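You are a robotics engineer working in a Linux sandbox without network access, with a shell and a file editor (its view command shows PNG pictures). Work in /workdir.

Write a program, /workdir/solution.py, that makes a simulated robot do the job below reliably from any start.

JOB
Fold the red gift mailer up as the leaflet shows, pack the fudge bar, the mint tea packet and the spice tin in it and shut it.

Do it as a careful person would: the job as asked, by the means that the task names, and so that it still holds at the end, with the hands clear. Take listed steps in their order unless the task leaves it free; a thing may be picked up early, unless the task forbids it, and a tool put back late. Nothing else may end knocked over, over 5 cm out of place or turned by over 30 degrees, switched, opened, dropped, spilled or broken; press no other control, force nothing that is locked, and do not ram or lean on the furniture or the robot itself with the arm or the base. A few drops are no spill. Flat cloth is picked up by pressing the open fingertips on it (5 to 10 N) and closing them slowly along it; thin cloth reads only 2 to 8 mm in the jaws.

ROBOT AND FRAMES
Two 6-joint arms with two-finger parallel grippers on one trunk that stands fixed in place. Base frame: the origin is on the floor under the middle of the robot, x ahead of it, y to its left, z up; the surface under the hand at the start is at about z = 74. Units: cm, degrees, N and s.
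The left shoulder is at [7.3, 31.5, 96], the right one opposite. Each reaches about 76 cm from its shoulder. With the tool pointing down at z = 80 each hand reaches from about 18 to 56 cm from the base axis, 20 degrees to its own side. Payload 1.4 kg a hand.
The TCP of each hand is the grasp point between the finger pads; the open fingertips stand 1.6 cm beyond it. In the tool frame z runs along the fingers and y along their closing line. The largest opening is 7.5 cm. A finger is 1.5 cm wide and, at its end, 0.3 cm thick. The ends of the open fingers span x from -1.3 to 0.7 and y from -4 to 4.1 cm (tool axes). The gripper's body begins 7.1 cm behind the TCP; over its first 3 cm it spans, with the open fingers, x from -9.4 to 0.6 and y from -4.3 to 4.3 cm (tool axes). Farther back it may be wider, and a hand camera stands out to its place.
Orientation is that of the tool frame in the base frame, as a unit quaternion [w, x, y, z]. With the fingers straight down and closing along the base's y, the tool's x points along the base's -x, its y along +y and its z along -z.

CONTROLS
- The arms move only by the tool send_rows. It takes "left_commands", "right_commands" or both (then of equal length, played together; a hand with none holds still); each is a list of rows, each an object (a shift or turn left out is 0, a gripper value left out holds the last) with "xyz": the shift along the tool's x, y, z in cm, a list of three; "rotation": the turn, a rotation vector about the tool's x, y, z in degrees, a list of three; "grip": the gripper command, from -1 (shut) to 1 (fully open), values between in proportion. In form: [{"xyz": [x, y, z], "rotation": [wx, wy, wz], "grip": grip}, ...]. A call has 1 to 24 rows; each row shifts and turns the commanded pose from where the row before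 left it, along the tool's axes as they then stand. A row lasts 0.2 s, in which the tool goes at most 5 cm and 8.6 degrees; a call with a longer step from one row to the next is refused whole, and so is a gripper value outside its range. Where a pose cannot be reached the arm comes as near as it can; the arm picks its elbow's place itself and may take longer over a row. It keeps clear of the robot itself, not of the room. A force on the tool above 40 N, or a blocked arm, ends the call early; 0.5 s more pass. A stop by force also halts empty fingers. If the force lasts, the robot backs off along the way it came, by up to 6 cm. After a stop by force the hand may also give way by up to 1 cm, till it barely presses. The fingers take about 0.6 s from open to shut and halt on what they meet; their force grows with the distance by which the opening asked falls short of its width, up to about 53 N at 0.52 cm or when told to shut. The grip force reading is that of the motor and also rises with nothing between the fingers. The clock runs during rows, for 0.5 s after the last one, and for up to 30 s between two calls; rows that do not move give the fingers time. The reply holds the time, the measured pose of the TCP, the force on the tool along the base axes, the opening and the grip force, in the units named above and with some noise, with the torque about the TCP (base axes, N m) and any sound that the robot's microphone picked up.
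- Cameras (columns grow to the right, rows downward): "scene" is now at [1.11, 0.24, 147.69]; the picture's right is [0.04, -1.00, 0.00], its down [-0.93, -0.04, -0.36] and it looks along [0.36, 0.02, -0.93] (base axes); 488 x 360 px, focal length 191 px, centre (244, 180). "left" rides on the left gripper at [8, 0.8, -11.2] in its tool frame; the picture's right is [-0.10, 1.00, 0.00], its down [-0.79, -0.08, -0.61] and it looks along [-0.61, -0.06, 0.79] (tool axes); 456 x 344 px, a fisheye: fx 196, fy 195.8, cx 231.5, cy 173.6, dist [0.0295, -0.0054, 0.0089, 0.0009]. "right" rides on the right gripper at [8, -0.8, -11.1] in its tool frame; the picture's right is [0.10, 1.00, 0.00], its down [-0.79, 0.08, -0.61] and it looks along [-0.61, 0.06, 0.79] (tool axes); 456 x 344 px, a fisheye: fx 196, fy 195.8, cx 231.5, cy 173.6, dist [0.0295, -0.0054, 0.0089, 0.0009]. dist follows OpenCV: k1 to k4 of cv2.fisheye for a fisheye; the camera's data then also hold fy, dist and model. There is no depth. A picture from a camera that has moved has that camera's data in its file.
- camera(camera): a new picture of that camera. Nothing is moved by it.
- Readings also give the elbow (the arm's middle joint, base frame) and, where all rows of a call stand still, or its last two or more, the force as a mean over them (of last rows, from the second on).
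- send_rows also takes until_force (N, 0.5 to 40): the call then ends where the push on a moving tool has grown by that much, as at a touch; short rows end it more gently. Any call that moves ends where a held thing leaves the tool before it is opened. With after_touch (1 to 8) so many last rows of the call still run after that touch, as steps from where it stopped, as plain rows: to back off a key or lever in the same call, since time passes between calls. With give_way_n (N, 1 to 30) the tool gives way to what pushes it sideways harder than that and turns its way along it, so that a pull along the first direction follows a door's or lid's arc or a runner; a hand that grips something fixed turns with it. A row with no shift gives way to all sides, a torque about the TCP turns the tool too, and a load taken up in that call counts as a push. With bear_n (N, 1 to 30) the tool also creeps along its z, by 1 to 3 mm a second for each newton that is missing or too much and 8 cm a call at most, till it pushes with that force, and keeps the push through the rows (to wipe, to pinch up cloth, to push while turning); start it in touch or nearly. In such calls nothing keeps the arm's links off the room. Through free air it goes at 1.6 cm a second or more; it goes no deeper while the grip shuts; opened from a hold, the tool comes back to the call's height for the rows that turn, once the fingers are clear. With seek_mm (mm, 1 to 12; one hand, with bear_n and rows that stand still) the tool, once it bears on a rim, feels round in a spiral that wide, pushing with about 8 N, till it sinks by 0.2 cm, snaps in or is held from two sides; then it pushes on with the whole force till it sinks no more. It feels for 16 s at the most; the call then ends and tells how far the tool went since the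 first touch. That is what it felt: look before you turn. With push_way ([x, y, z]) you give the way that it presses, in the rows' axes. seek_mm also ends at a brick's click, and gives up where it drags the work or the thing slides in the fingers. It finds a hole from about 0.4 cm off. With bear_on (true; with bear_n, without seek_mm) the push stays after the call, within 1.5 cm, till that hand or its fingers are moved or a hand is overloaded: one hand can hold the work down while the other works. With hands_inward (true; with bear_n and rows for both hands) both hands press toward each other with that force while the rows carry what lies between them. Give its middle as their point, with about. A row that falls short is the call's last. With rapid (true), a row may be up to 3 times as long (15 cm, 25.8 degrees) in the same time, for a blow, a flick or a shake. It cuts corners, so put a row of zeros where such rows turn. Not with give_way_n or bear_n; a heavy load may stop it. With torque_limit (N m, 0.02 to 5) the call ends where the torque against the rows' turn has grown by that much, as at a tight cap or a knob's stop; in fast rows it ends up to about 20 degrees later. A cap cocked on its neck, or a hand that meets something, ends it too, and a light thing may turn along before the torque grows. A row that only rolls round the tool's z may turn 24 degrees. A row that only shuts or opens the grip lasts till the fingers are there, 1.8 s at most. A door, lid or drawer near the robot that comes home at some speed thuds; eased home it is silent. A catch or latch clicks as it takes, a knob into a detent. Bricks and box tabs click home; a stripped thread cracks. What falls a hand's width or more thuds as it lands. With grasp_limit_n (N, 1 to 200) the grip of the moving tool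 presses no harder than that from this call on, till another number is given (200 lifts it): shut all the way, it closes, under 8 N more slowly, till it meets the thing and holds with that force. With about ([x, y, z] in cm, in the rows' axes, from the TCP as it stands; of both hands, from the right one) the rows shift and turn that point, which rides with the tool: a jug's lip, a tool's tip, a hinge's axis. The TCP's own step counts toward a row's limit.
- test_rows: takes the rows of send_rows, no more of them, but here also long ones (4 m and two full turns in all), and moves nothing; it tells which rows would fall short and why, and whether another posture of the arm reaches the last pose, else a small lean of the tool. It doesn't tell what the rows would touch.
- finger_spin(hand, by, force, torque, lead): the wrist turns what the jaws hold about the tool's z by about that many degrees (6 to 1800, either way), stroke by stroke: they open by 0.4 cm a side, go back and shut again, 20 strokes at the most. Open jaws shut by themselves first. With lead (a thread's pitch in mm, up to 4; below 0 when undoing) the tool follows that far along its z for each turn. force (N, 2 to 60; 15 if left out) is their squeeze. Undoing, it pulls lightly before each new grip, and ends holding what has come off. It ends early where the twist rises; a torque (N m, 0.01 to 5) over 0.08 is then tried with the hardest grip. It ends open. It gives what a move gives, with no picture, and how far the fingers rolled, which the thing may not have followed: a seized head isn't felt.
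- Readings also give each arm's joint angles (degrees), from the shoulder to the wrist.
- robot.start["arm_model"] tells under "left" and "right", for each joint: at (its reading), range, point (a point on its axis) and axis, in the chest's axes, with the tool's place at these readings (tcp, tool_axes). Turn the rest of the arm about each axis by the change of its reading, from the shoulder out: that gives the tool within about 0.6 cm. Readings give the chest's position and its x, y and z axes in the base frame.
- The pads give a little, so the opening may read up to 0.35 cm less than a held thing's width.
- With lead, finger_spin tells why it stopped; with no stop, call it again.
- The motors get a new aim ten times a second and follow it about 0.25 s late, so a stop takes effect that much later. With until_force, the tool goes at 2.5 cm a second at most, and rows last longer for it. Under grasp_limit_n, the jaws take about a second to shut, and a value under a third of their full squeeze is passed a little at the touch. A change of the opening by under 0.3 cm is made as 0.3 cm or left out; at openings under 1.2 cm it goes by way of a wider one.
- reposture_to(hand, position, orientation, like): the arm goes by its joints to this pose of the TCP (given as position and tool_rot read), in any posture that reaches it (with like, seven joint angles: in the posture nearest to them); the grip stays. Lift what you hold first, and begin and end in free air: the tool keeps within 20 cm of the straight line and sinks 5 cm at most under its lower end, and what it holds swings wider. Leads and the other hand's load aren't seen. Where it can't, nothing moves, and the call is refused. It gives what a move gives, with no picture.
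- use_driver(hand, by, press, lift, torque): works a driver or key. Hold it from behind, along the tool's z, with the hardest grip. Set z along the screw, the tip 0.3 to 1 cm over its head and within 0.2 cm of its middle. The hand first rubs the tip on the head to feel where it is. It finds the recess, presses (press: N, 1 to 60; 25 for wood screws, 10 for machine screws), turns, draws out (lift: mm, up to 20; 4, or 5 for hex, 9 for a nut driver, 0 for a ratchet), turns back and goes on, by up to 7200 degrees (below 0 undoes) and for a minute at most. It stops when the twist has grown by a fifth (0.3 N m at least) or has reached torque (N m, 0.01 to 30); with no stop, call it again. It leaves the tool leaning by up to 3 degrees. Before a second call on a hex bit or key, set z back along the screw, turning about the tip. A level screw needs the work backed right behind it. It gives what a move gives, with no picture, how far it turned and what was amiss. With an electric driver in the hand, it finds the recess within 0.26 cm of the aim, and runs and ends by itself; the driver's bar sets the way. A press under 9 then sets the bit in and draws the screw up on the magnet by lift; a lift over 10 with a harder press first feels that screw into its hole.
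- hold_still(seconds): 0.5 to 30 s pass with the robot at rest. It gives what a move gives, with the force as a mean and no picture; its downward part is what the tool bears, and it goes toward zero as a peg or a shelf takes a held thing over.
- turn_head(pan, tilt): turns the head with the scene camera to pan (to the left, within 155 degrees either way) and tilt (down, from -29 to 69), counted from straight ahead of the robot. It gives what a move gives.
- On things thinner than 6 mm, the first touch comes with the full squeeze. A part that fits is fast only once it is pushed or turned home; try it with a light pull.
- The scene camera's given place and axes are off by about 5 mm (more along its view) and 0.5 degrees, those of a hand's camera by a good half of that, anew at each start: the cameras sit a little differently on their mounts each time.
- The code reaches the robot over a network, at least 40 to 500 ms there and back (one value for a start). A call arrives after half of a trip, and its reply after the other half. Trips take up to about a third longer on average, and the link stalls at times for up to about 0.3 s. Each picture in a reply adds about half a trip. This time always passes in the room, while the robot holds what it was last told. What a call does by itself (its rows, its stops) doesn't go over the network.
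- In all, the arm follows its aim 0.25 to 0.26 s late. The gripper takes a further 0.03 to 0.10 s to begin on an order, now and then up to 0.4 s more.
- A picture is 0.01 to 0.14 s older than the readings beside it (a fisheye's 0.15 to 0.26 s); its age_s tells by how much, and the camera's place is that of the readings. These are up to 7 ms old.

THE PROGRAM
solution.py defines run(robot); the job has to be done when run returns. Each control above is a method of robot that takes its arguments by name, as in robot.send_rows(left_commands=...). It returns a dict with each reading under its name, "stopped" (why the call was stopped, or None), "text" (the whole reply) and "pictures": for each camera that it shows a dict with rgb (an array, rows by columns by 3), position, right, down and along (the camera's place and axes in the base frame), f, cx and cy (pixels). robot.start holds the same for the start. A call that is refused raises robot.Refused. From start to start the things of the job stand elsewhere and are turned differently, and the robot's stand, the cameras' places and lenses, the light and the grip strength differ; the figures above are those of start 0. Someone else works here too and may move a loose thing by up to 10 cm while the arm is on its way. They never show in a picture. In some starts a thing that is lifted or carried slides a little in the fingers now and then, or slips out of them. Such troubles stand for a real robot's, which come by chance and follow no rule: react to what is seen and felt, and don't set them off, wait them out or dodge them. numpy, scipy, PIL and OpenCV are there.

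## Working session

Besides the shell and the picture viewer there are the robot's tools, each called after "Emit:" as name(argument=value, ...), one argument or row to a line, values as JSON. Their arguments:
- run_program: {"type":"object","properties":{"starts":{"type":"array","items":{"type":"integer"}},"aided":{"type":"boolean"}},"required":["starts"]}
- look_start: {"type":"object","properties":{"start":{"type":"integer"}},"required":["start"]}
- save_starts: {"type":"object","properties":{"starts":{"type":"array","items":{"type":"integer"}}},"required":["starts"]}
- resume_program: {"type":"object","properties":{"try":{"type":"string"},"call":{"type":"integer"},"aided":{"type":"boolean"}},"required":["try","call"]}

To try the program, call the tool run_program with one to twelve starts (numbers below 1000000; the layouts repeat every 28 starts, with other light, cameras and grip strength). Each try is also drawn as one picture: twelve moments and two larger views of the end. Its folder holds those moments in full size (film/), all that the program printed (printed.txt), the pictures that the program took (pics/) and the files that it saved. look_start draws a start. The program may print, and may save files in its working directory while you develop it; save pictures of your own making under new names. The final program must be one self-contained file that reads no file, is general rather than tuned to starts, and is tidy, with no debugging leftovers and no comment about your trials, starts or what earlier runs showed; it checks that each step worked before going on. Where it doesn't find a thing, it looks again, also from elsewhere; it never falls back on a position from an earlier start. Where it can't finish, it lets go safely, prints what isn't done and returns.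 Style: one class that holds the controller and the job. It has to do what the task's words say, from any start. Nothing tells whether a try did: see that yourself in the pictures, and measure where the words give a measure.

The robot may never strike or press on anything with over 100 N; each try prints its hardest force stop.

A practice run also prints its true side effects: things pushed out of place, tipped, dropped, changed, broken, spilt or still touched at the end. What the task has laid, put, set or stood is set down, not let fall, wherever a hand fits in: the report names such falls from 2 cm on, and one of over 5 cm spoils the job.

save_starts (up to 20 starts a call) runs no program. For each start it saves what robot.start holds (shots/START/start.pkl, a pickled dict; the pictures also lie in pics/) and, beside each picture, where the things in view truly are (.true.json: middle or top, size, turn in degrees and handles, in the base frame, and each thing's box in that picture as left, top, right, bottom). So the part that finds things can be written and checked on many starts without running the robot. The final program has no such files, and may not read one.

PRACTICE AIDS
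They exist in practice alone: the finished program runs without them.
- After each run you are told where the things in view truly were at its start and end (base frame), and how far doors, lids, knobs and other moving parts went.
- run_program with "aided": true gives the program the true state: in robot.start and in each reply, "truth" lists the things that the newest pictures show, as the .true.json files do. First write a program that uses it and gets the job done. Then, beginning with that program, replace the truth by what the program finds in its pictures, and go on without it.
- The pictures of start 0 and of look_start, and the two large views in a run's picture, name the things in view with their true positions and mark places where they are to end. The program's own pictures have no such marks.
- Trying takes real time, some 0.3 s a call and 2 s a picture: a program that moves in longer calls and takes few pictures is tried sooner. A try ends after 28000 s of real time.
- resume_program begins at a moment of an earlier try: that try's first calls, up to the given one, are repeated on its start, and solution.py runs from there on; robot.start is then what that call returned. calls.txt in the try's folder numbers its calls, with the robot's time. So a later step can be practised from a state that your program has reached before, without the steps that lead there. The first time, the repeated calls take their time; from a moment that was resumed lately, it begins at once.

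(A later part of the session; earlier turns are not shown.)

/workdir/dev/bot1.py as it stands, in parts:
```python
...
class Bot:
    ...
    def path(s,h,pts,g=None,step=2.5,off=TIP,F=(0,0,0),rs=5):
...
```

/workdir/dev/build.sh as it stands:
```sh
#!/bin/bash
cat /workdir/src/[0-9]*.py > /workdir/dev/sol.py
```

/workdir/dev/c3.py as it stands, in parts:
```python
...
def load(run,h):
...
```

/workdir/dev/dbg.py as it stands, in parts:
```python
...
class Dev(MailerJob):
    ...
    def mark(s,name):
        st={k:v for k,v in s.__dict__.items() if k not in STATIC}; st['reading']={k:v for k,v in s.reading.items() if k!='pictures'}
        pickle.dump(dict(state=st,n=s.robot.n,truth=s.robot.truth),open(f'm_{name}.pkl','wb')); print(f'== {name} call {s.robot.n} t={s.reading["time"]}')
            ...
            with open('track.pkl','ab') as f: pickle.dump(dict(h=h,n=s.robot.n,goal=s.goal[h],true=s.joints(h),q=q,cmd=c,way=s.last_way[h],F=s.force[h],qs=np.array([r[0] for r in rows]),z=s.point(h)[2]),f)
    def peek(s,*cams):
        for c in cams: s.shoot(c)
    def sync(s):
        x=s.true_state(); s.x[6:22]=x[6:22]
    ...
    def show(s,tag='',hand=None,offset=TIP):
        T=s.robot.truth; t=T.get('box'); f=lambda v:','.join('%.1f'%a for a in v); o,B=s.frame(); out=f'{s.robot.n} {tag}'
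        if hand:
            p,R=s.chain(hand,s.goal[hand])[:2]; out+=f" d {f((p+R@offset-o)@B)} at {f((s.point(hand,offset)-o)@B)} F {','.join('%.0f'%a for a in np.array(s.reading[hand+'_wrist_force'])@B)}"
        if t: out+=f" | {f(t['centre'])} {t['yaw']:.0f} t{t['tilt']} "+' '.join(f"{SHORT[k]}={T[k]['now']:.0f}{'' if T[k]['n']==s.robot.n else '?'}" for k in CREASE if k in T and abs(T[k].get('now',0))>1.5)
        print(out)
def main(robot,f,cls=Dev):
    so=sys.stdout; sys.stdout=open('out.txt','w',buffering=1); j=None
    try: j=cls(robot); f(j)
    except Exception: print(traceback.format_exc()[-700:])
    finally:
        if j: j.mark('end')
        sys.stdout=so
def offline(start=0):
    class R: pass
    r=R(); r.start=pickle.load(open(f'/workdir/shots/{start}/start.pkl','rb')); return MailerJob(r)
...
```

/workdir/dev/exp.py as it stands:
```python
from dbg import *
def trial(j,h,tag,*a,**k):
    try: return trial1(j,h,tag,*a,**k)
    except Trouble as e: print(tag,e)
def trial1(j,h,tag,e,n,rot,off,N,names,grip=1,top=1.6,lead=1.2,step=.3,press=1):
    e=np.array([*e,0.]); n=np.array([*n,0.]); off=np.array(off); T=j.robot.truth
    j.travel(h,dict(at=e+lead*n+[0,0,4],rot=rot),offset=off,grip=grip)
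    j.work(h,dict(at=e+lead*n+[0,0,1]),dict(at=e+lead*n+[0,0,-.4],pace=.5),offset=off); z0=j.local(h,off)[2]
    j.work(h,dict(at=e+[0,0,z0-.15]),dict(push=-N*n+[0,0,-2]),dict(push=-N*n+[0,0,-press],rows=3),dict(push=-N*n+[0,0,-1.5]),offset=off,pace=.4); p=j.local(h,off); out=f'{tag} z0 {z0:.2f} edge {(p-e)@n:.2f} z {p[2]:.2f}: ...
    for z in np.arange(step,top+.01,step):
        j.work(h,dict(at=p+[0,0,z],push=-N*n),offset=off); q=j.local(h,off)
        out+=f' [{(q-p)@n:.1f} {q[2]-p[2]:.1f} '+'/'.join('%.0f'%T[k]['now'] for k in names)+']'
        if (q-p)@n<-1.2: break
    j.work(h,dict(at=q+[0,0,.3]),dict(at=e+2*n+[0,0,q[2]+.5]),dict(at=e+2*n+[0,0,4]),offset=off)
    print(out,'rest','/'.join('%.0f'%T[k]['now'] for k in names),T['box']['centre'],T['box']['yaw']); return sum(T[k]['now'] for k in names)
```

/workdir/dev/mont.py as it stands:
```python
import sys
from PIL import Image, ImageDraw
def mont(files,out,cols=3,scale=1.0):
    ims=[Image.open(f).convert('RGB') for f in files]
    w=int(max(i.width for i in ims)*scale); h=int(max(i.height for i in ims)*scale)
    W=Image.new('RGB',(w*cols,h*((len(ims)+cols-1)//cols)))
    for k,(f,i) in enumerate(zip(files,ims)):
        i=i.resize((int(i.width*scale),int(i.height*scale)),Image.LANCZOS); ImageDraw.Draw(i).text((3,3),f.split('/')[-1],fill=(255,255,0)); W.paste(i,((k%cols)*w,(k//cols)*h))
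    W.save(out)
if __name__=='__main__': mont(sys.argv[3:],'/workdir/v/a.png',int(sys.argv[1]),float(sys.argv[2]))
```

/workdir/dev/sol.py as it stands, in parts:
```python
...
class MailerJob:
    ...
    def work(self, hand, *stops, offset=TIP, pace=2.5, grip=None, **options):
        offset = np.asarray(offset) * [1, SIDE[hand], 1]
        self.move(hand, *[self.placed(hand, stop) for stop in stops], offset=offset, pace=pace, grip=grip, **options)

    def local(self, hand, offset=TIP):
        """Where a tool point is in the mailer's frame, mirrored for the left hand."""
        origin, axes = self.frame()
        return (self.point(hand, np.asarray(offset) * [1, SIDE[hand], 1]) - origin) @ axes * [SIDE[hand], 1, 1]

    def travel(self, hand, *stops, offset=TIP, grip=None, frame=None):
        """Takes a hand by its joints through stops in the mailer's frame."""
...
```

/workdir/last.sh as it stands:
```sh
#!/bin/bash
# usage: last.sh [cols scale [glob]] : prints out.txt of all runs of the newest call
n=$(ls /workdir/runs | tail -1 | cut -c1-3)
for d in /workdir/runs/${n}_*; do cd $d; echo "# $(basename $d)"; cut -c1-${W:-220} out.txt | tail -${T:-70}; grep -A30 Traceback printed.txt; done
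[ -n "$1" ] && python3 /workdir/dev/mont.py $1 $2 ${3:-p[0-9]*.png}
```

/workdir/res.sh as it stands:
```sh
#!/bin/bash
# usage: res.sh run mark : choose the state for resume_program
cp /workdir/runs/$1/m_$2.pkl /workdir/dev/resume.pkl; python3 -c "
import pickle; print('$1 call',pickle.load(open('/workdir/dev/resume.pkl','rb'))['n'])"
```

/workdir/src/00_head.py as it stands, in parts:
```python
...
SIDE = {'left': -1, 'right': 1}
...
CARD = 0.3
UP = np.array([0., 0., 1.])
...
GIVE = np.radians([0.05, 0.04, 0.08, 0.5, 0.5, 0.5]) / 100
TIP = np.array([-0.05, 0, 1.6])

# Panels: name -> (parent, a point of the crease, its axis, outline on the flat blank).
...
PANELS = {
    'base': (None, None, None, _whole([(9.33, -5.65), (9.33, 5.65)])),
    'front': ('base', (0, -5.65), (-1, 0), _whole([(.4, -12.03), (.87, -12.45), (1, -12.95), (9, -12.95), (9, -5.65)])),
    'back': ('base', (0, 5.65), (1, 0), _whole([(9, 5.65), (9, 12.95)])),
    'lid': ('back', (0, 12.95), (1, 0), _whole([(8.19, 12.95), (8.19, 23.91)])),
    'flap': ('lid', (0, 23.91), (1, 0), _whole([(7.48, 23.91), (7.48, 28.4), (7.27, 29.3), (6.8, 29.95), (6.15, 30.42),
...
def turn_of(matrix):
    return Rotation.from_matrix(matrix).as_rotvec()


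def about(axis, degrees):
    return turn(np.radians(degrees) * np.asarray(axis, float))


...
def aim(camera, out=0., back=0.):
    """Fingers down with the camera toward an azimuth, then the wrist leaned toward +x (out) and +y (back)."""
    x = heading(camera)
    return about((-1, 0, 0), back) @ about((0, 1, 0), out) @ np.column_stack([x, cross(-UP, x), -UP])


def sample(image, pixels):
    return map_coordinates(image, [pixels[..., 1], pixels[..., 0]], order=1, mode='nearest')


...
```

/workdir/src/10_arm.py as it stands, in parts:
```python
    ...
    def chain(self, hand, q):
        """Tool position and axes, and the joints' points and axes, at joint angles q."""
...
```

Emit:
resume_program(
  try="021_start12",
  call=35,
  aided=true,
)

```text
start 12: the program ran to its end; ended at 112 s after 39 calls; force stops 0; side effects: treats is still touched; picture: runs/024_start12/film.png
truly, at the start (base frame, cm): red gift mailer middle [42.2, 1.8, 74.1], turned -96.0 degrees; fudge bar middle [56.1, 19.9, 74.9], turned 15.0 degrees; red gift mailer inside top [42.6, 1.8, 74.3], turned -96.0 degrees; mint tea packet middle [46.1, 33.8, 74.9], turned 78.0 degrees; spice tin middle [44.4, -36.0, 74.9], turned -123.0 degrees; red gift mailer right front ear middle [31.9, -8.7, 74.1], turned to -0.0 degrees (shut 90.0, open 0.0); red gift mailer right wall top middle [40.5, -15.1, 74.1], turned to 0.0 degrees (shut 90.0, open 0.0); red gift mailer right outer wall middle [40.9, -11.1, 74.1], turned to -0.0 degrees (shut 90.0, open 0.0); red gift mailer right inner wall middle [40.1, -19.0, 74.1], turned to 0.0 degrees (shut 90.0, open 0.0); red gift mailer front wall middle [33.0, 2.8, 74.1], turned to -0.0 degrees (shut 90.0, open 0.0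); red gift mailer right back ear middle [50.1, -10.6, 74.1], turned to 0.0 degrees (shut 90.0, open 0.0); red gift mailer back wall middle [51.5, 0.8, 74.1], turned to -0.0 degrees (shut 90.0, open 0.0); red gift mailer left front ear middle [34.3, 14.2, 74.1], turned to -0.0 degrees (shut 90.0, open 0.0); red gift mailer right lid wing middle [59.4, -11.0, 74.1], turned to 0.0 degrees (shut 90.0, open 0.0); red gift mailer left outer wall middle [43.6, 14.7, 74.1], turned to -0.0 degrees (shut 90.0, open 0.0); red gift mailer lid middle [60.6, -0.1, 74.1], turned to -0.0 degrees (shut 90.0, open 0.0)
truly, at the end (base frame, cm): red gift mailer middle [42.2, 1.8, 74.1], turned -96.0 degrees; fudge bar middle [56.1, 19.9, 74.9], turned 15.0 degrees; red gift mailer inside top [42.6, 1.8, 74.3], turned -96.0 degrees; mint tea packet middle [46.1, 33.8, 74.9], turned 78.0 degrees; spice tin middle [44.4, -36.0, 74.9], turned -123.0 degrees; red gift mailer right back ear middle [50.2, -10.6, 74.3], turned to 3.4 degrees (shut 90.0, open 0.0); red gift mailer left outer wall middle [43.6, 14.8, 74.2], turned to 0.0 degrees (shut 90.0, open 0.0); red gift mailer front wall middle [33.0, 2.8, 74.2], turned to 0.4 degrees (shut 90.0, open 0.0); red gift mailer left front ear middle [34.3, 14.2, 74.2], turned to 0.0 degrees (shut 90.0, open 0.0); red gift mailer right outer wall middle [40.9, -11.1, 74.2], turned to 0.0 degrees (shut 90.0, open 0.0); red gift mailer right lid wing middle [59.4, -10.9, 74.2], turned to 0.0 degrees (shut 90.0, open 0.0); red gift mailer right wall top middle [40.5, -15.1, 74.2], turned to -0.0 degrees (shut 90.0, open 0.0); red gift mailer left wall top middle [44.0, 18.7, 74.2], turned to -0.0 degrees (shut 90.0, open 0.0); red gift mailer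 right inner wall middle [40.1, -19.0, 74.2], turned to -0.0 degrees (shut 90.0, open 0.0); red gift mailer back wall middle [51.5, 0.9, 74.1], turned to -0.0 degrees (shut 90.0, open 0.0); red gift mailer left back ear middle [52.5, 12.3, 74.2], turned to 0.0 degrees (shut 90.0, open 0.0)
truly, parts that move: red gift mailer right front ear turns from 90 (shut) to 0 (open) degrees: -0 at the start, -0 to 23.5 on the way, 6.4 at the end; red gift mailer right wall top turns from 90 (shut) to 0 (open) degrees: 0 at the start, 0 to 0 on the way, -0 at the end; red gift mailer right outer wall turns from 90 (shut) to 0 (open) degrees: -0 at the start, -0 to -0 on the way, 0 at the end; red gift mailer right inner wall turns from 90 (shut) to 0 (open) degrees: 0 at the start, 0 to 0 on the way, -0 at the end; red gift mailer front wall turns from 90 (shut) to 0 (open) degrees: -0 at the start, -0 to 0.5 on the way, 0.4 at the end; red gift mailer right back ear turns from 90 (shut) to 0 (open) degrees: 0 at the start, 0 to 19.1 on the way, 3.4 at the end; red gift mailer back wall turns from 90 (shut) to 0 (open) degrees: -0 at the start, -0 to -0 on the way, -0 at the end; red gift mailer left front ear turns from 90 (shut) to 0 (open) degrees: -0 at the start, -0 to -0 on the way, 0 at the end
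```

```bash
cd /workdir; W=400 ./last.sh
```

```text
# 024_start12
38 hold d -5.0,-3.0,0.2 at -4.7,-3.5,-0.1 F -0,3,24 | 42.2,1.8,74.1 -96 t0 
pad4 z0 0.23 edge 0.04 z 0.26: [-0.5 0.2 2] [-0.5 0.5 5] [-0.5 0.6 6] [-0.5 1.0 10] [-0.5 1.1 11] [-0.6 1.4 14] [-0.6 1.5 16] [-1.2 2.0 2] rest 2 [42.2, 1.8, 74.1] -96.0
pad4 press z0 0.25 edge -0.38 z 0.28: [-0.1 0.2 4] [-0.1 0.6 9] [-0.2 0.9 11] [-0.2 1.0 13] [-0.2 1.2 15] [-0.3 1.4 18] [-0.4 1.8 22] [-0.4 2.0 24] rest 6 [42.2, 1.8, 74.1] -96.0
pad15 z0 0.09 edge -0.40 z 0.16: [-0.0 0.1 -0] [-0.0 0.5 4] [-0.0 0.7 6] [-0.0 0.8 8] [-0.1 1.2 12] [-0.1 1.3 13] [-0.2 1.5 16] [-0.3 1.8 19] rest 3 [42.2, 1.8, 74.1] -96.0
== end call 74 t=112.3
```

```bash
cd /workdir; cat > solution.py <<'E'
import sys; sys.path.insert(0,'/workdir/dev')
from exp import *
def job(j):
    H,Wk='left','right'; ho=np.array((.5,0,1.6))
    j.travel(H,dict(at=(1,4,7),rot=aim(0,38,12)),offset=ho,grip=-1)
    j.work(H,dict(at=(1,4,1.2)),dict(at=(1,4,.2),pace=.5),dict(push=(0,0,-27)),dict(push=(0,-3,-27)),offset=ho); j.peek('scene'); j.show('hold',H,ho)
    for N in (5,7,9):
        for tag,rot,off,g,pr in (('pad5',aim(0,10,-5),(.2,3.75,1.6),1,12),('pad14',aim(0,10,-14),(.2,3.75,1.6),1,12)):
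            r=trial(j,Wk,f'front {tag} N{N}',(6,-12.95),(0,-1),rot,off,N,['front'],grip=g,top=3.7,step=.4,press=pr)
            if r and r>3: j.peek('scene'); return
def run(robot): main(robot,job)
E
```

```text
(no output)
```

Emit:
resume_program(
  try="021_start12",
  call=35,
  aided=true,
)

```text
start 12: the program ran to its end; ended at 136 s after 45 calls; force stops 0; side effects: treats is still touched; picture: runs/025_start12/film.png
truly, at the start (base frame, cm): red gift mailer middle [42.2, 1.8, 74.1], turned -96.0 degrees; fudge bar middle [56.1, 19.9, 74.9], turned 15.0 degrees; red gift mailer inside top [42.6, 1.8, 74.3], turned -96.0 degrees; mint tea packet middle [46.1, 33.8, 74.9], turned 78.0 degrees; spice tin middle [44.4, -36.0, 74.9], turned -123.0 degrees; red gift mailer right front ear middle [31.9, -8.7, 74.1], turned to -0.0 degrees (shut 90.0, open 0.0); red gift mailer right wall top middle [40.5, -15.1, 74.1], turned to 0.0 degrees (shut 90.0, open 0.0); red gift mailer right outer wall middle [40.9, -11.1, 74.1], turned to -0.0 degrees (shut 90.0, open 0.0); red gift mailer right inner wall middle [40.1, -19.0, 74.1], turned to 0.0 degrees (shut 90.0, open 0.0); red gift mailer front wall middle [33.0, 2.8, 74.1], turned to -0.0 degrees (shut 90.0, open 0.0); red gift mailer right back ear middle [50.1, -10.6, 74.1], turned to 0.0 degrees (shut 90.0, open 0.0); red gift mailer back wall middle [51.5, 0.8, 74.1], turned to -0.0 degrees (shut 90.0, open 0.0); red gift mailer left front ear middle [34.3, 14.2, 74.1], turned to -0.0 degrees (shut 90.0, open 0.0); red gift mailer right lid wing middle [59.4, -11.0, 74.1], turned to 0.0 degrees (shut 90.0, open 0.0); red gift mailer left outer wall middle [43.6, 14.7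, 74.1], turned to -0.0 degrees (shut 90.0, open 0.0); red gift mailer lid middle [60.6, -0.1, 74.1], turned to -0.0 degrees (shut 90.0, open 0.0)
truly, at the end (base frame, cm): red gift mailer middle [42.3, 1.8, 74.1], turned -96.0 degrees; fudge bar middle [56.1, 19.9, 74.9], turned 15.0 degrees; red gift mailer inside top [42.7, 1.8, 74.3], turned -96.0 degrees; mint tea packet middle [46.1, 33.8, 74.9], turned 78.0 degrees; spice tin middle [44.4, -36.0, 74.9], turned -123.0 degrees; red gift mailer back wall middle [51.6, 0.9, 74.2], turned to 0.0 degrees (shut 90.0, open 0.0); red gift mailer right front ear middle [32.1, -8.7, 74.2], turned to 0.0 degrees (shut 90.0, open 0.0); red gift mailer front wall middle [33.1, 2.7, 74.1], turned to -0.0 degrees (shut 90.0, open 0.0); red gift mailer left back ear middle [52.6, 12.4, 74.2], turned to 0.0 degrees (shut 90.0, open 0.0); red gift mailer left outer wall middle [43.6, 14.8, 74.2], turned to 0.0 degrees (shut 90.0, open 0.0); red gift mailer right back ear middle [50.3, -10.5, 74.2], turned to 0.0 degrees (shut 90.0, open 0.0); red gift mailer right outer wall middle [41.1, -11.1, 74.2], turned to 0.0 degrees (shut 90.0, open 0.0); red gift mailer lid middle [60.7, 0.0, 74.2], turned to -0.0 degrees (shut 90.0, open 0.0); red gift mailer left wall top middle [44.0, 18.7, 74.2], turned to 0.0 degrees (shut 90.0, open 0.0); red gift mailer left front ear middle [34.3, 14.2, 74.2], turned to 0.0 degrees (shut 90.0, open 0.0); red gift mailer right wall top middle [40.7, -15.1, 74.2], turned to -0.0 degrees (shut 90.0, open 0.0)
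truly, parts that move: red gift mailer right front ear turns from 90 (shut) to 0 (open) degrees: -0 at the start, -0 to -0 on the way, 0 at the end; red gift mailer right wall top turns from 90 (shut) to 0 (open) degrees: 0 at the start, 0 to 0 on the way, -0 at the end; red gift mailer right outer wall turns from 90 (shut) to 0 (open) degrees: -0 at the start, -0 to -0 on the way, 0 at the end; red gift mailer right inner wall turns from 90 (shut) to 0 (open) degrees: 0 at the start, 0 to 0 on the way, -0 at the end; red gift mailer front wall turns from 90 (shut) to 0 (open) degrees: -0 at the start, -0 to 14.6 on the way, -0 at the end; red gift mailer right back ear turns from 90 (shut) to 0 (open) degrees: 0 at the start, 0 to 0 on the way, 0 at the end; red gift mailer back wall turns from 90 (shut) to 0 (open) degrees: -0 at the start, -0 to -0 on the way, 0 at the end; red gift mailer left front ear turns from 90 (shut) to 0 (open) degrees: -0 at the start, -0 to -0 on the way, 0 at the end
```

```bash
cd /workdir; W=400 ./last.sh
```

```text
# 025_start12
38 hold d -1.0,4.0,0.2 at -0.6,2.8,-0.5 F 1,5,28 | 42.2,1.8,74.1 -96 t0 
front pad5 N5 z0 0.42 edge -0.25 z 0.45: [-0.1 0.2 2] [-0.1 0.6 5] [-0.2 1.0 8] [-0.2 1.3 10] [-1.0 1.9 0] [-3.0 2.9 0] rest 0 [42.2, 1.8, 74.1] -96.0
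front pad14 N5 z0 0.49 edge -2.19 z 0.88: [-3.4 1.3 -0] rest -0 [42.2, 1.8, 74.1] -96.0
front pad5 N7 z0 0.43 edge -0.37 z 0.44: [-0.1 0.4 3] [-0.2 0.6 4] [-0.2 0.9 7] [-0.2 1.3 10] [-0.3 1.6 12] [-0.3 1.9 15] [-3.8 3.8 0] rest 0 [42.3, 1.8, 74.1] -96.0
front pad14 N7 z0 0.50 edge -3.58 z 1.17: [-5.0 2.2 0] rest 0 [42.3, 1.8, 74.1] -96.0
front pad5 N9 z0 0.38 edge 1.00 z 0.42: [-0.8 0.1 0] [-1.6 0.2 -0] rest 0 [42.3, 1.8, 74.1] -96.0
front pad14 N9 z0 0.44 edge 1.05 z 0.58: [-1.8 0.3 -0] rest -0 [42.3, 1.8, 74.1] -96.0
== end call 80 t=136.2
```

```bash
cd /workdir; python3 - <<'E'
p='src/00_head.py'; s=open(p).read()
s=s.replace('''def sample(image''','''def bent(panel, point, **angles):
    """Place and axes of a point of the flat blank's right half, with creases folded by some degrees."""
    name = panel if panel in PANELS else 'right ' + panel.replace('_', ' ')
    point, axes = np.asarray(point, float), np.eye(3)
    while name != 'base':
        parent, pivot, axis, _ = PANELS[name]
        rot = about([*axis, 0], angles.get(name.replace('right ', '').replace(' ', '_'), 0))
        pivot = np.array([*pivot, CARD / 2])
        point, axes, name = pivot + rot @ (point - pivot), rot @ axes, parent
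    return point, axes


def sample(image''')
open(p,'w').write(s)
E
cat > src/40_fold.py <<'E'
    # ---------------------------------------------------------------- folding

    def hold(self, hand, x, y, rot, force=27.):
        """Pins the mailer to the table with the shut fingers."""
        self.travel(hand, dict(at=(x, y, 9), rot=rot), offset=NOSE, grip=-1)
        self.work(hand, dict(at=(x, y, 1.2)), dict(at=(x, y, .3), pace=.5), dict(push=(0, 0, -force)), offset=NOSE)

    def unhold(self, hand):
        x, y, _ = self.local(hand, NOSE)
        self.work(hand, dict(at=(x, y, .5)), dict(at=(x, y, 9)), offset=NOSE)

    def pick_edge(self, hand, path, outward, rot, offset, force, brace=None):
        """Lifts a flat panel by friction on its edge. path holds the edge's places and the push's ways."""
        edge = path[0][0]
        start = edge + .9 * np.asarray(outward)
        self.travel(hand, dict(at=start + [0, 0, 4], rot=rot), offset=offset, grip=1)
        self.work(hand, dict(at=start + [0, 0, .8]), dict(at=start, pace=.4), dict(at=start, push=(0, 0, -5), rows=2), offset=offset)
        self.log('seat', hand, offset)
        self.work(hand, dict(at=edge, push=-3 * path[0][1] - 4 * UP, rows=3), dict(push=-force * path[0][1] - 6 * UP, rows=3), offset=offset)
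        self.log('load', hand, offset)
        self.work(hand, dict(push=-force * path[0][1], rows=2),
                  *[dict(at=at, push=-force * way, pace=.6) for at, way in path[1:]], offset=offset)
        self.log('lift', hand, offset)
        at = self.local(hand, offset)
        self.work(hand, dict(at=at), dict(at=at + 2.5 * np.asarray(outward) + UP), offset=offset)
        self.log('off', hand, offset)
E
python3 - <<'E'
p='/workdir/src/00_head.py'; s=open(p).read()
s=s.replace("TIP = np.array([-0.05, 0, 1.6])","TIP = np.array([-0.05, 0, 1.6])\nNOSE = np.array([0.4, 0, 1.5])")
open(p,'w').write(s)
p='/workdir/dev/dbg.py'; s=open(p).read()
s=s.replace("    def peek(s","    def log(s,tag='',hand=None,offset=TIP): s.show(tag,hand,np.asarray(offset)*[1,SIDE[hand] if hand else 1,1])\n    def peek(s")
open(p,'w').write(s)
E
bash dev/build.sh
cat > solution.py <<'E'
import sys; sys.path.insert(0,'/workdir/dev')
from exp import *
def job(j):
    H,Wk='left','right'
    j.hold(H,1,-3,aim(0,35,0),25); j.peek('scene')
    n=np.array([.337,.942,0]); path=[]
    for a in (0,4,8,14,20,26,30):
        p,R=bent('back',(11.5,22.2,0),back=a); path.append((p*[1,1,1] if a else p,R@n))
    j.pick_edge(Wk,path,n,about(UP,-19.7)@aim(0,40,5),(.6,-3.75,1.55),6); j.peek('scene'); j.log()
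    j.work(Wk,dict(at=(22,14,14)))
    j.unhold(H); j.hold(H,1,4,aim(0,38,10),29); j.work(H,dict(push=(0,-4,-29)),offset=NOSE)
    path=[]
    for a in (0,5,10,20,30,40):
        p,R=bent('front',(6,-12.95,0),front=a); path.append((p,-R[:,1]))
    j.pick_edge(Wk,path,(0,-1,0),aim(0,10,-6),(.2,3.75,1.6),10.5); j.peek('scene'); j.log(); j.mark('lifted')
def run(robot): main(robot,job)
E
```

```text
(no output)
```

Emit:
resume_program(
  try="021_start12",
  call=35,
  aided=true,
)

```text
start 12: the program ran to its end; ended at 91 s after 15 calls; force stops 0; side effects: treats is still touched; picture: runs/026_start12/film.png
truly, at the start (base frame, cm): red gift mailer middle [42.2, 1.8, 74.1], turned -96.0 degrees; fudge bar middle [56.1, 19.9, 74.9], turned 15.0 degrees; red gift mailer inside top [42.6, 1.8, 74.3], turned -96.0 degrees; mint tea packet middle [46.1, 33.8, 74.9], turned 78.0 degrees; spice tin middle [44.4, -36.0, 74.9], turned -123.0 degrees; red gift mailer right front ear middle [31.9, -8.7, 74.1], turned to -0.0 degrees (shut 90.0, open 0.0); red gift mailer right wall top middle [40.5, -15.1, 74.1], turned to 0.0 degrees (shut 90.0, open 0.0); red gift mailer right outer wall middle [40.9, -11.1, 74.1], turned to -0.0 degrees (shut 90.0, open 0.0); red gift mailer right inner wall middle [40.1, -19.0, 74.1], turned to 0.0 degrees (shut 90.0, open 0.0); red gift mailer front wall middle [33.0, 2.8, 74.1], turned to -0.0 degrees (shut 90.0, open 0.0); red gift mailer right back ear middle [50.1, -10.6, 74.1], turned to 0.0 degrees (shut 90.0, open 0.0); red gift mailer back wall middle [51.5, 0.8, 74.1], turned to -0.0 degrees (shut 90.0, open 0.0); red gift mailer left front ear middle [34.3, 14.2, 74.1], turned to -0.0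 degrees (shut 90.0, open 0.0); red gift mailer right lid wing middle [59.4, -11.0, 74.1], turned to 0.0 degrees (shut 90.0, open 0.0); red gift mailer left outer wall middle [43.6, 14.7, 74.1], turned to -0.0 degrees (shut 90.0, open 0.0); red gift mailer lid middle [60.6, -0.1, 74.1], turned to -0.0 degrees (shut 90.0, open 0.0)
truly, at the end (base frame, cm): red gift mailer middle [42.2, 1.8, 74.1], turned -96.0 degrees; fudge bar middle [56.1, 19.9, 74.9], turned 15.0 degrees; red gift mailer inside top [42.6, 1.7, 74.3], turned -96.0 degrees; mint tea packet middle [46.1, 33.8, 74.9], turned 78.0 degrees; spice tin middle [44.4, -36.0, 74.9], turned -123.0 degrees; red gift mailer back wall middle [51.5, 0.8, 74.3], turned to 2.1 degrees (shut 90.0, open 0.0); red gift mailer left back ear middle [52.6, 12.2, 74.3], turned to -0.0 degrees (shut 90.0, open 0.0); red gift mailer right outer wall middle [40.8, -11.2, 74.2], turned to 0.0 degrees (shut 90.0, open 0.0); red gift mailer right back ear middle [50.1, -10.7, 74.3], turned to -0.0 degrees (shut 90.0, open 0.0); red gift mailer left outer wall middle [43.6, 14.7, 74.2], turned to 0.1 degrees (shut 90.0, open 0.0); red gift mailer right wall top middle [40.4, -15.1, 74.2], turned to -0.0 degrees (shut 90.0, open 0.0); red gift mailer front wall middle [33.0, 2.8, 74.2], turned to 0.0 degrees (shut 90.0, open 0.0); red gift mailer right inner wall middle [40.0, -19.0, 74.2], turned to -0.0 degrees (shut 90.0, open 0.0); red gift mailer lid middle [60.6, -0.2, 74.6], turned to -0.1 degrees (shut 90.0, open 0.0); red gift mailer left wall top middle [44.0, 18.7, 74.2], turned to -0.0 degrees (shut 90.0, open 0.0); red gift mailer left front ear middle [34.4, 14.2, 74.2], turned to -0.0 degrees (shut 90.0, open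 0.0)
truly, parts that move: red gift mailer right front ear turns from 90 (shut) to 0 (open) degrees: -0 at the start, -0 to -0 on the way, -0 at the end; red gift mailer right wall top turns from 90 (shut) to 0 (open) degrees: 0 at the start, 0 to 0 on the way, -0 at the end; red gift mailer right outer wall turns from 90 (shut) to 0 (open) degrees: -0 at the start, -0 to -0 on the way, 0 at the end; red gift mailer right inner wall turns from 90 (shut) to 0 (open) degrees: 0 at the start, 0 to 0 on the way, -0 at the end; red gift mailer front wall turns from 90 (shut) to 0 (open) degrees: -0 at the start, -0 to -0 on the way, 0 at the end; red gift mailer right back ear turns from 90 (shut) to 0 (open) degrees: 0 at the start, 0 to 0 on the way, -0 at the end; red gift mailer back wall turns from 90 (shut) to 0 (open) degrees: -0 at the start, -0 to 17.6 on the way, 2.1 at the end; red gift mailer left front ear turns from 90 (shut) to 0 (open) degrees: -0 at the start, -0 to -0 on the way, -0 at the end
```

```bash
cd /workdir; W=400 ./last.sh
```

```text
# 026_start12
40 seat d 11.8,23.0,0.0 at 11.3,22.5,-0.1 F 0,-0,8 | 42.2,1.8,74.1 -96 t0 
41 load d 11.5,22.2,-0.0 at 10.7,22.0,-0.2 F -1,12,4 | 42.2,1.8,74.1 -96 t0 
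42 lift d 11.5,20.1,8.3 at 10.8,19.8,7.5 F -2,14,-1 | 42.2,1.8,74.1 -96 t0 back=18 lid=14 rw=10
43 off d 11.6,22.2,8.5 at 11.8,22.6,8.9 F 3,-12,0 | 42.2,1.8,74.1 -96 t0 back=2
44  | 42.2,1.8,74.1 -96 t0 back=2
STOP 50 stopped in row 7 (left hand): the arm was blocked (hand on something outside); the commanded pose is now the measured one
^^^^^^^^^^^^^^^^^^^^^^^^^^^^^^^^^^^^^^^^^^^^^^^
  File "/workdir/dev/sol.py", line 646, in travel
    self.play({hand: self.swing(hand, goals, grip)})
    ~~~~~~~~~^^^^^^^^^^^^^^^^^^^^^^^^^^^^^^^^^^^^^^^
  File "/workdir/dev/dbg.py", line 45, in play
    MailerJob.play(s,routes,**kw)
    ~~~~~~~~~~~~~~^^^^^^^^^^^^^^^
  File "/workdir/dev/sol.py", line 255, in play
    self.send(poses, **options)
    ~~~~~~~~~^^^^^^^^^^^^^^^^^^
  File "/workdir/dev/sol.py", line 276, in send
    raise Trouble(self.reading['stopped'] or f'{short[0]}: {self.reading[short[0]]}')
sol.Trouble: stopped in row 7 (left hand): the arm was blocked (hand on something outside); the commanded pose is now the measured one

== end call 50 t=91.0
```

```bash
cd /workdir/dev; cat > t2.py <<'E'
from clr import *
import glob
j=offline(12)
def loadall(f):
    o=[];f=open(f,'rb')
    while 1:
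        try:o.append(pickle.load(f))
        except EOFError: return o
for f in sorted(glob.glob('../runs/02[1-6]*/track.pkl')):
    for l in loadall(f):
        if np.linalg.norm(l['F'])>18:
            a,b=j.chain(l['h'],l['cmd']),j.chain(l['h'],l['q'])
            print(f[8:11],l['n'],l['F'],'dq',np.degrees(l['cmd']-l['q']).round(1),'dp %.1f'%np.linalg.norm(a[0]-b[0]),'dr %.1f'%np.degrees(np.linalg.norm(turn_of(a[1].T@b[1]))))
E
python3 t2.py; tail -8 ../runs/026_start12/calls.txt
```

```text
021 37 [ -0.    -0.01 -27.  ] dq [-0.3  8.7  4.9  4.7  5.7 -0.3] dp 12.2 dr 18.9
023 37 [ -0.  -0. -22.] dq [-0.1  7.5  4.3 -1.2  9.2 -1.5] dp 10.3 dr 13.4
024 37 [ -0.  -0. -22.] dq [-0.1  6.4  3.  -3.   8.4 -1.4] dp 7.3 dr 10.3
025 37 [ -2.99   0.3  -27.  ] dq [ 0.2 10.   4.5  2.8 10.4 -0.9] dp 13.3 dr 19.8
026 37 [ -0.    -0.01 -25.  ] dq [-0.3  7.8  4.4  5.1  7.2 -0.5] dp 11.2 dr 18.5
026 48 [ -0.    -0.01 -29.  ] dq [-0.1  9.5  4.7  0.  12.  -1.7] dp 12.8 dr 18.0
026 49 [ -3.98   0.4  -29.  ] dq [ 0.3 10.3  5.3  5.1 11.  -0.4] dp 14.6 dr 23.3
43 77.9 s send_rows
44 78.2 s camera
45 80.4 s send_rows
46 83.2 s send_rows
47 84.7 s send_rows
48 87.9 s send_rows
49 88.9 s send_rows
50 91.0 s send_rows
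```

```bash
cd /workdir; cat > solution.py <<'E'
import sys; sys.path.insert(0,'/workdir/dev')
from exp import *
def job(j):
    H,Wk='left','right'; A=j.angle
    j.hold(H,0,-7.4,aim(0,25,0),21); j.peek('scene'); j.log('hold',H,NOSE)
    n=np.array([.337,.942,0]); path=[]; rot=about(UP,-19.7)@aim(0,40,5); off=np.array((.6,-3.75,1.55))
    for a in (0,4,8,14,20,26,32,40):
        p,R=bent('back',(11.5,22.2,0),back=a); path.append((p*[1,1,1] if a else p,R@n))
    j.pick_edge(Wk,path,n,rot,off,5.5); j.peek('scene'); j.log(); j.sync(); j.mark('picked')
    b,l=A('back'),A('lid'); e=bent('lid',(11.5,22.2,0),back=b,lid=l)[0]; low=e-[0,0,min(1.5,e[2]-.5)]
    j.work(Wk,dict(at=e+1.5*n+UP),dict(at=low+1.5*n,pace=1),dict(at=low,pace=.6),offset=off); j.log('hook',Wk,off)
    S=[]; piv=np.array([0,-5.65,0])
    for f in range(0,41,5):
        k=min(1,f/12+.3); e=bent('lid',(11.5,22.2,0),back=b+12*k,lid=l+6*k)[0]; e=piv+about((1,0,0),f)@(e-piv)
        S.append(dict(at=e-[0,.2,1.5],push=(0,-1.3,.4),pace=1.2))
        if f%20==0: j.work(Wk,*S,offset=off); S=[]; j.log(f'f{f}',Wk,off)
    j.peek('scene')
    p=j.local(Wk,off); j.work(Wk,dict(at=p+[0,4,-2]),dict(at=p+[0,9,-8]),dict(at=p+[8,9,-8]),offset=off); j.log()
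    j.unhold(H); j.peek('scene'); j.log(); j.mark('lifted')
def run(robot): main(robot,job)
E
```

```text
(no output)
```

Emit:
resume_program(
  try="021_start12",
  call=35,
  aided=true,
)

```text
start 12: the program ran to its end; ended at 95 s after 17 calls; force stops 0; side effects: none; picture: runs/027_start12/film.png
truly, at the start (base frame, cm): red gift mailer middle [42.2, 1.8, 74.1], turned -96.0 degrees; fudge bar middle [56.1, 19.9, 74.9], turned 15.0 degrees; red gift mailer inside top [42.6, 1.8, 74.3], turned -96.0 degrees; mint tea packet middle [46.1, 33.8, 74.9], turned 78.0 degrees; spice tin middle [44.4, -36.0, 74.9], turned -123.0 degrees; red gift mailer right front ear middle [31.9, -8.7, 74.1], turned to -0.0 degrees (shut 90.0, open 0.0); red gift mailer right wall top middle [40.5, -15.1, 74.1], turned to 0.0 degrees (shut 90.0, open 0.0); red gift mailer right outer wall middle [40.9, -11.1, 74.1], turned to -0.0 degrees (shut 90.0, open 0.0); red gift mailer right inner wall middle [40.1, -19.0, 74.1], turned to 0.0 degrees (shut 90.0, open 0.0); red gift mailer front wall middle [33.0, 2.8, 74.1], turned to -0.0 degrees (shut 90.0, open 0.0); red gift mailer right back ear middle [50.1, -10.6, 74.1], turned to 0.0 degrees (shut 90.0, open 0.0); red gift mailer back wall middle [51.5, 0.8, 74.1], turned to -0.0 degrees (shut 90.0, open 0.0); red gift mailer left front ear middle [34.3, 14.2, 74.1], turned to -0.0 degrees (shut 90.0, open 0.0); red gift mailer right lid wing middle [59.4, -11.0, 74.1], turned to 0.0 degrees (shut 90.0, open 0.0); red gift mailer left outer wall middle [43.6, 14.7, 74.1], turned to -0.0 degrees (shut 90.0, open 0.0); red gift mailer lid middle [60.6, -0.1, 74.1], turned to -0.0 degrees (shut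 90.0, open 0.0)
truly, at the end (base frame, cm): red gift mailer middle [42.3, 1.8, 74.5], turned -96.0 degrees; fudge bar middle [56.1, 19.9, 74.9], turned 15.0 degrees; red gift mailer inside top [42.7, 1.7, 74.6], turned -96.0 degrees; mint tea packet middle [46.1, 33.8, 74.9], turned 78.0 degrees; spice tin middle [44.4, -36.0, 74.9], turned -123.0 degrees; red gift mailer front wall middle [33.1, 2.8, 75.5], turned to 6.9 degrees (shut 90.0, open 0.0); red gift mailer left front ear middle [34.4, 14.2, 75.5], turned to 0.3 degrees (shut 90.0, open 0.0); red gift mailer right front ear middle [32.0, -8.7, 75.4], turned to 0.3 degrees (shut 90.0, open 0.0); red gift mailer right lid wing middle [59.4, -11.0, 74.2], turned to 0.5 degrees (shut 90.0, open 0.0); red gift mailer right back ear middle [50.2, -10.6, 74.2], turned to -0.1 degrees (shut 90.0, open 0.0); red gift mailer left outer wall middle [43.6, 14.7, 74.5], turned to 0.0 degrees (shut 90.0, open 0.0); red gift mailer right outer wall middle [40.9, -11.1, 74.5], turned to 0.0 degrees (shut 90.0, open 0.0); red gift mailer back wall middle [51.5, 0.8, 74.2], turned to 3.7 degrees (shut 90.0, open 0.0); red gift mailer left wall top middle [44.1, 18.7, 74.5], turned to 0.0 degrees (shut 90.0, open 0.0); red gift mailer right wall top middle [40.5, -15.1, 74.5], turned to 0.1 degrees (shut 90.0, open 0.0); red gift mailer right inner wall middle [40.1, -19.0, 74.5], turned to 0.1 degrees (shut 90.0, open 0.0)
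truly, parts that move: red gift mailer right front ear turns from 90 (shut) to 0 (open) degrees: -0 at the start, -0 to 0.3 on the way, 0.3 at the end; red gift mailer right wall top turns from 90 (shut) to 0 (open) degrees: 0 at the start, 0 to 0.1 on the way, 0.1 at the end; red gift mailer right outer wall turns from 90 (shut) to 0 (open) degrees: -0 at the start, -0 to 3.8 on the way, 0 at the end; red gift mailer right inner wall turns from 90 (shut) to 0 (open) degrees: 0 at the start, 0 to 0.1 on the way, 0.1 at the end; red gift mailer front wall turns from 90 (shut) to 0 (open) degrees: -0 at the start, -0 to 33.1 on the way, 6.9 at the end; red gift mailer right back ear turns from 90 (shut) to 0 (open) degrees: 0 at the start, -0.1 to 0 on the way, -0.1 at the end; red gift mailer back wall turns from 90 (shut) to 0 (open) degrees: -0 at the start, -0 to 21 on the way, 3.7 at the end; red gift mailer left front ear turns from 90 (shut) to 0 (open) degrees: -0 at the start, -0 to 0.3 on the way, 0.3 at the end
```

```bash
cd /workdir; W=400 ./last.sh
```

```text
# 027_start12
38 hold d -0.0,-7.4,0.3 at -0.0,-8.5,0.2 F -0,-1,24 | 42.2,1.8,74.2 -96 t0 
40 seat d 11.8,23.0,0.0 at 11.3,22.4,-0.1 F -0,4,10 | 42.2,1.8,74.2 -96 t0 
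41 load d 11.5,22.2,-0.0 at 10.8,21.8,-0.2 F 1,6,4 | 42.2,1.8,74.2 -96 t0 
42 lift d 11.5,18.4,10.7 at 10.8,18.8,10.3 F -2,14,1 | 42.2,1.8,74.7 -96 t5 front=5 back=19 lid=14 rw=10
43 off d 11.6,21.2,11.3 at 11.9,21.3,11.3 F 3,-13,-1 | 42.2,1.8,74.1 -96 t0 back=4
44  | 42.2,1.8,74.1 -96 t0 back=4
== picked call 44 t=79.0
45 hook d 11.5,22.2,0.5 at 11.5,22.0,0.3 F -2,11,-2 | 42.2,1.8,74.2 -96 t0 back=2
46 f0 d 11.5,21.9,0.7 at 11.5,21.9,0.8 F -3,12,-3 | 42.2,1.8,74.2 -96 t0 back=4
47 f20 d 11.5,17.8,12.7 at 11.5,18.1,12.8 F -2,11,0 | 42.1,1.8,75.5 -96 t14 front=14 back=19 lid=7 lo=2 rw=8 ro=2
48 f40 d 11.5,11.5,19.9 at 11.6,11.9,20.3 F -2,10,2 | 41.3,1.9,77.3 -96 t33 front=33 back=21 lid=8 lo=4 rw=9 ro=4
50  | 42.2,1.8,74.2 -96 t1 back=4 lid=8?
52  | 42.3,1.8,74.5 -96 t3 front=7 back=4 lid=8?
== lifted call 52 t=94.6
== end call 52 t=94.6
```

```bash
cd /workdir; ./res.sh 027_start12 lifted; cat > solution.py <<'E'
import sys; sys.path.insert(0,'/workdir/dev')
from exp import *
def front_stop(a,rot,depth=1.5,extra=1.):
    e,R=bent('front',(6,-12.95,0),front=a); z=rot[:,2]; al=12
    if a<90-al:
        at=e+z*min(depth,(e[2]-.15)/-z[2]); b=np.radians(al+10); F=17/7.3/np.sin(np.radians(a)+b)*np.array([0,np.cos(b),np.sin(b)])
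    else: at=e+R[:,1]*depth; F=17/(7.3-depth)*R[:,2]
    return dict(at=at,push=F*extra,rot=rot,pace=1)
def job(j):
    H,Wk='left','right'; A=j.angle; T=j.robot.truth
    j.hold(H,3,2,aim(0,33,0),21); j.peek('scene'); j.log('hold',H,NOSE); j.sync()
    rot=aim(0,15,-12); off=np.array((.2,3.75,1.55)); a0=A('front'); s=front_stop(a0,rot)['at']
    j.travel(Wk,dict(at=s+[0,-1.5,4],rot=rot),offset=off,grip=1)
    j.work(Wk,dict(at=s+[0,-1.5,0],push=(0,0,-2),pace=.8),dict(at=s,push=(0,2,-1),pace=.5),offset=off); j.log('in',Wk,off)
    for g in ((a0,a0+6,a0+12),(30,40),(50,60),(70,80)):
        j.work(Wk,*[front_stop(a,rot,extra=1.3 if a<45 else 1) for a in g],offset=off); j.log(f'{g[-1]}',Wk,off)
    for a,wait in ((90,0),(95,0),(95,5),(95,15),(100,0),(103,0)):
        j.work(Wk,front_stop(80,rot),front_stop(a,rot),offset=off); p=j.local(Wk,off); est=np.degrees(np.arctan2(p[2]-.15,-(p[1]+5.65))+np.arcsin(.15/5.8)); t0=T['front']['now']
        if wait: j.reading=j.robot.hold_still(seconds=wait)
        t1=T['front']['now']; j.work(Wk,dict(front_stop(60,rot),push=(0,0,0),pace=2),offset=off); r0=T['front']['now']; j.reading=j.robot.hold_still(seconds=4)
        print(a,wait,'est %.1f'%est,t0,t1,'rest',r0,T['front']['now'])
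    j.reading=j.robot.hold_still(seconds=30); print(T['front']['now'])
    j.work(Wk,dict(at=j.local(Wk,off)+[0,0,5]),dict(at=(20,-12,14)),offset=off); j.unhold(H); j.peek('scene'); j.log(); j.mark('front')
def run(robot): main(robot,job)
E
```

```text
027_start12 call 52
```

Emit:
resume_program(
  try="027_start12",
  call=52,
  aided=true,
)

```text
start 12: the program ran to its end; ended at 219 s after 33 calls; force stops 0; side effects: none; picture: runs/028_start12/film.png
truly, at the start (base frame, cm): red gift mailer middle [42.2, 1.8, 74.1], turned -96.0 degrees; fudge bar middle [56.1, 19.9, 74.9], turned 15.0 degrees; red gift mailer inside top [42.6, 1.8, 74.3], turned -96.0 degrees; mint tea packet middle [46.1, 33.8, 74.9], turned 78.0 degrees; spice tin middle [44.4, -36.0, 74.9], turned -123.0 degrees; red gift mailer right front ear middle [31.9, -8.7, 74.1], turned to -0.0 degrees (shut 90.0, open 0.0); red gift mailer right wall top middle [40.5, -15.1, 74.1], turned to 0.0 degrees (shut 90.0, open 0.0); red gift mailer right outer wall middle [40.9, -11.1, 74.1], turned to -0.0 degrees (shut 90.0, open 0.0); red gift mailer right inner wall middle [40.1, -19.0, 74.1], turned to 0.0 degrees (shut 90.0, open 0.0); red gift mailer front wall middle [33.0, 2.8, 74.1], turned to -0.0 degrees (shut 90.0, open 0.0); red gift mailer right back ear middle [50.1, -10.6, 74.1], turned to 0.0 degrees (shut 90.0, open 0.0); red gift mailer back wall middle [51.5, 0.8, 74.1], turned to -0.0 degrees (shut 90.0, open 0.0); red gift mailer left front ear middle [34.3, 14.2, 74.1], turned to -0.0 degrees (shut 90.0, open 0.0); red gift mailer right lid wing middle [59.4, -11.0, 74.1], turned to 0.0 degrees (shut 90.0, open 0.0); red gift mailer left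 outer wall middle [43.6, 14.7, 74.1], turned to -0.0 degrees (shut 90.0, open 0.0); red gift mailer lid middle [60.6, -0.1, 74.1], turned to -0.0 degrees (shut 90.0, open 0.0)
truly, at the end (base frame, cm): red gift mailer middle [42.5, 1.7, 74.5], turned -95.0 degrees; fudge bar middle [56.1, 19.9, 74.9], turned 15.0 degrees; red gift mailer inside top [42.9, 1.7, 74.7], turned -95.0 degrees; mint tea packet middle [46.1, 33.8, 74.9], turned 78.0 degrees; spice tin middle [44.4, -36.0, 74.9], turned -123.0 degrees; red gift mailer front wall middle [35.1, 2.4, 78.0], turned to 56.0 degrees (shut 90.0, open 0.0); red gift mailer left front ear middle [36.2, 13.9, 77.9], turned to 0.3 degrees (shut 90.0, open 0.0); red gift mailer left outer wall middle [43.7, 14.7, 74.5], turned to 0.0 degrees (shut 90.0, open 0.0); red gift mailer back wall middle [51.8, 0.9, 74.2], turned to 4.2 degrees (shut 90.0, open 0.0); red gift mailer left back ear middle [52.6, 12.4, 74.2], turned to -0.1 degrees (shut 90.0, open 0.0); red gift mailer right front ear middle [34.1, -9.1, 77.9], turned to 0.3 degrees (shut 90.0, open 0.0); red gift mailer left wall top middle [44.0, 18.7, 74.5], turned to 0.0 degrees (shut 90.0, open 0.0); red gift mailer right inner wall middle [40.6, -19.1, 74.5], turned to 0.1 degrees (shut 90.0, open 0.0); red gift mailer right wall top middle [41.0, -15.2, 74.5], turned to 0.0 degrees (shut 90.0, open 0.0); red gift mailer left inner wall middle [44.4, 22.6, 74.5], turned to 0.0 degrees (shut 90.0, open 0.0); red gift mailer right outer wall middle [41.3, -11.2, 74.5], turned to 0.0 degrees (shut 90.0, open 0.0)
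truly, parts that move: red gift mailer right front ear turns from 90 (shut) to 0 (open) degrees: -0 at the start, -0 to 0.3 on the way, 0.3 at the end; red gift mailer right wall top turns from 90 (shut) to 0 (open) degrees: 0 at the start, 0 to 0.1 on the way, 0 at the end; red gift mailer right outer wall turns from 90 (shut) to 0 (open) degrees: -0 at the start, -0 to 3.8 on the way, 0 at the end; red gift mailer right inner wall turns from 90 (shut) to 0 (open) degrees: 0 at the start, 0 to 0.1 on the way, 0.1 at the end; red gift mailer front wall turns from 90 (shut) to 0 (open) degrees: -0 at the start, -0 to 101.4 on the way, 56 at the end; red gift mailer right back ear turns from 90 (shut) to 0 (open) degrees: 0 at the start, -0.1 to 0 on the way, -0.1 at the end; red gift mailer back wall turns from 90 (shut) to 0 (open) degrees: -0 at the start, -0 to 21 on the way, 4.2 at the end; red gift mailer left front ear turns from 90 (shut) to 0 (open) degrees: -0 at the start, -0 to 0.3 on the way, 0.3 at the end
```

```bash
cd /workdir; W=400 ./last.sh
```

```text
# 028_start12
55 hold d -3.0,2.0,0.3 at -3.5,1.3,-0.1 F 0,1,23 | 42.3,1.8,74.1 -96 t0 front=7 back=4
57 in d 5.8,-12.8,0.1 at 6.4,-14.5,0.5 F 6,-9,10 | 42.3,1.8,74.1 -96 t0 front=7 back=4
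58 19.0 d 5.6,-12.3,1.0 at 6.1,-12.2,1.2 F 2,-4,-4 | 42.4,1.8,74.1 -96 t0 front=11 back=4
59 40 d 5.6,-11.0,3.3 at 6.1,-11.6,3.2 F 0,-5,-6 | 42.4,1.8,74.1 -96 t0 front=27 back=4
60 60 d 5.6,-9.1,5.0 at 6.2,-10.5,4.6 F 3,-7,-3 | 42.5,1.7,74.1 -95 t0 front=42 back=4
61 80 d 6.0,-6.8,5.8 at 6.2,-8.0,6.2 F 4,-9,3 | 42.5,1.7,74.1 -95 t0 front=66 back=4
90 0 est 83.1 77.6 77.6 rest 51.1 51.0
95 0 est 92.1 86.4 86.4 rest 51.7 51.7
95 5 est 94.7 89.4 90.1 rest 54.4 54.4
95 15 est 97.3 92.3 93.1 rest 54.8 54.8
100 0 est 102.4 98.0 98.0 rest 54.8 54.8
103 0 est 105.5 101.4 101.4 rest 56.1 56.0
56.0
85  | 42.5,1.7,74.5 -95 t4 front=56 back=4
== front call 85 t=218.3
== end call 85 t=218.3
```

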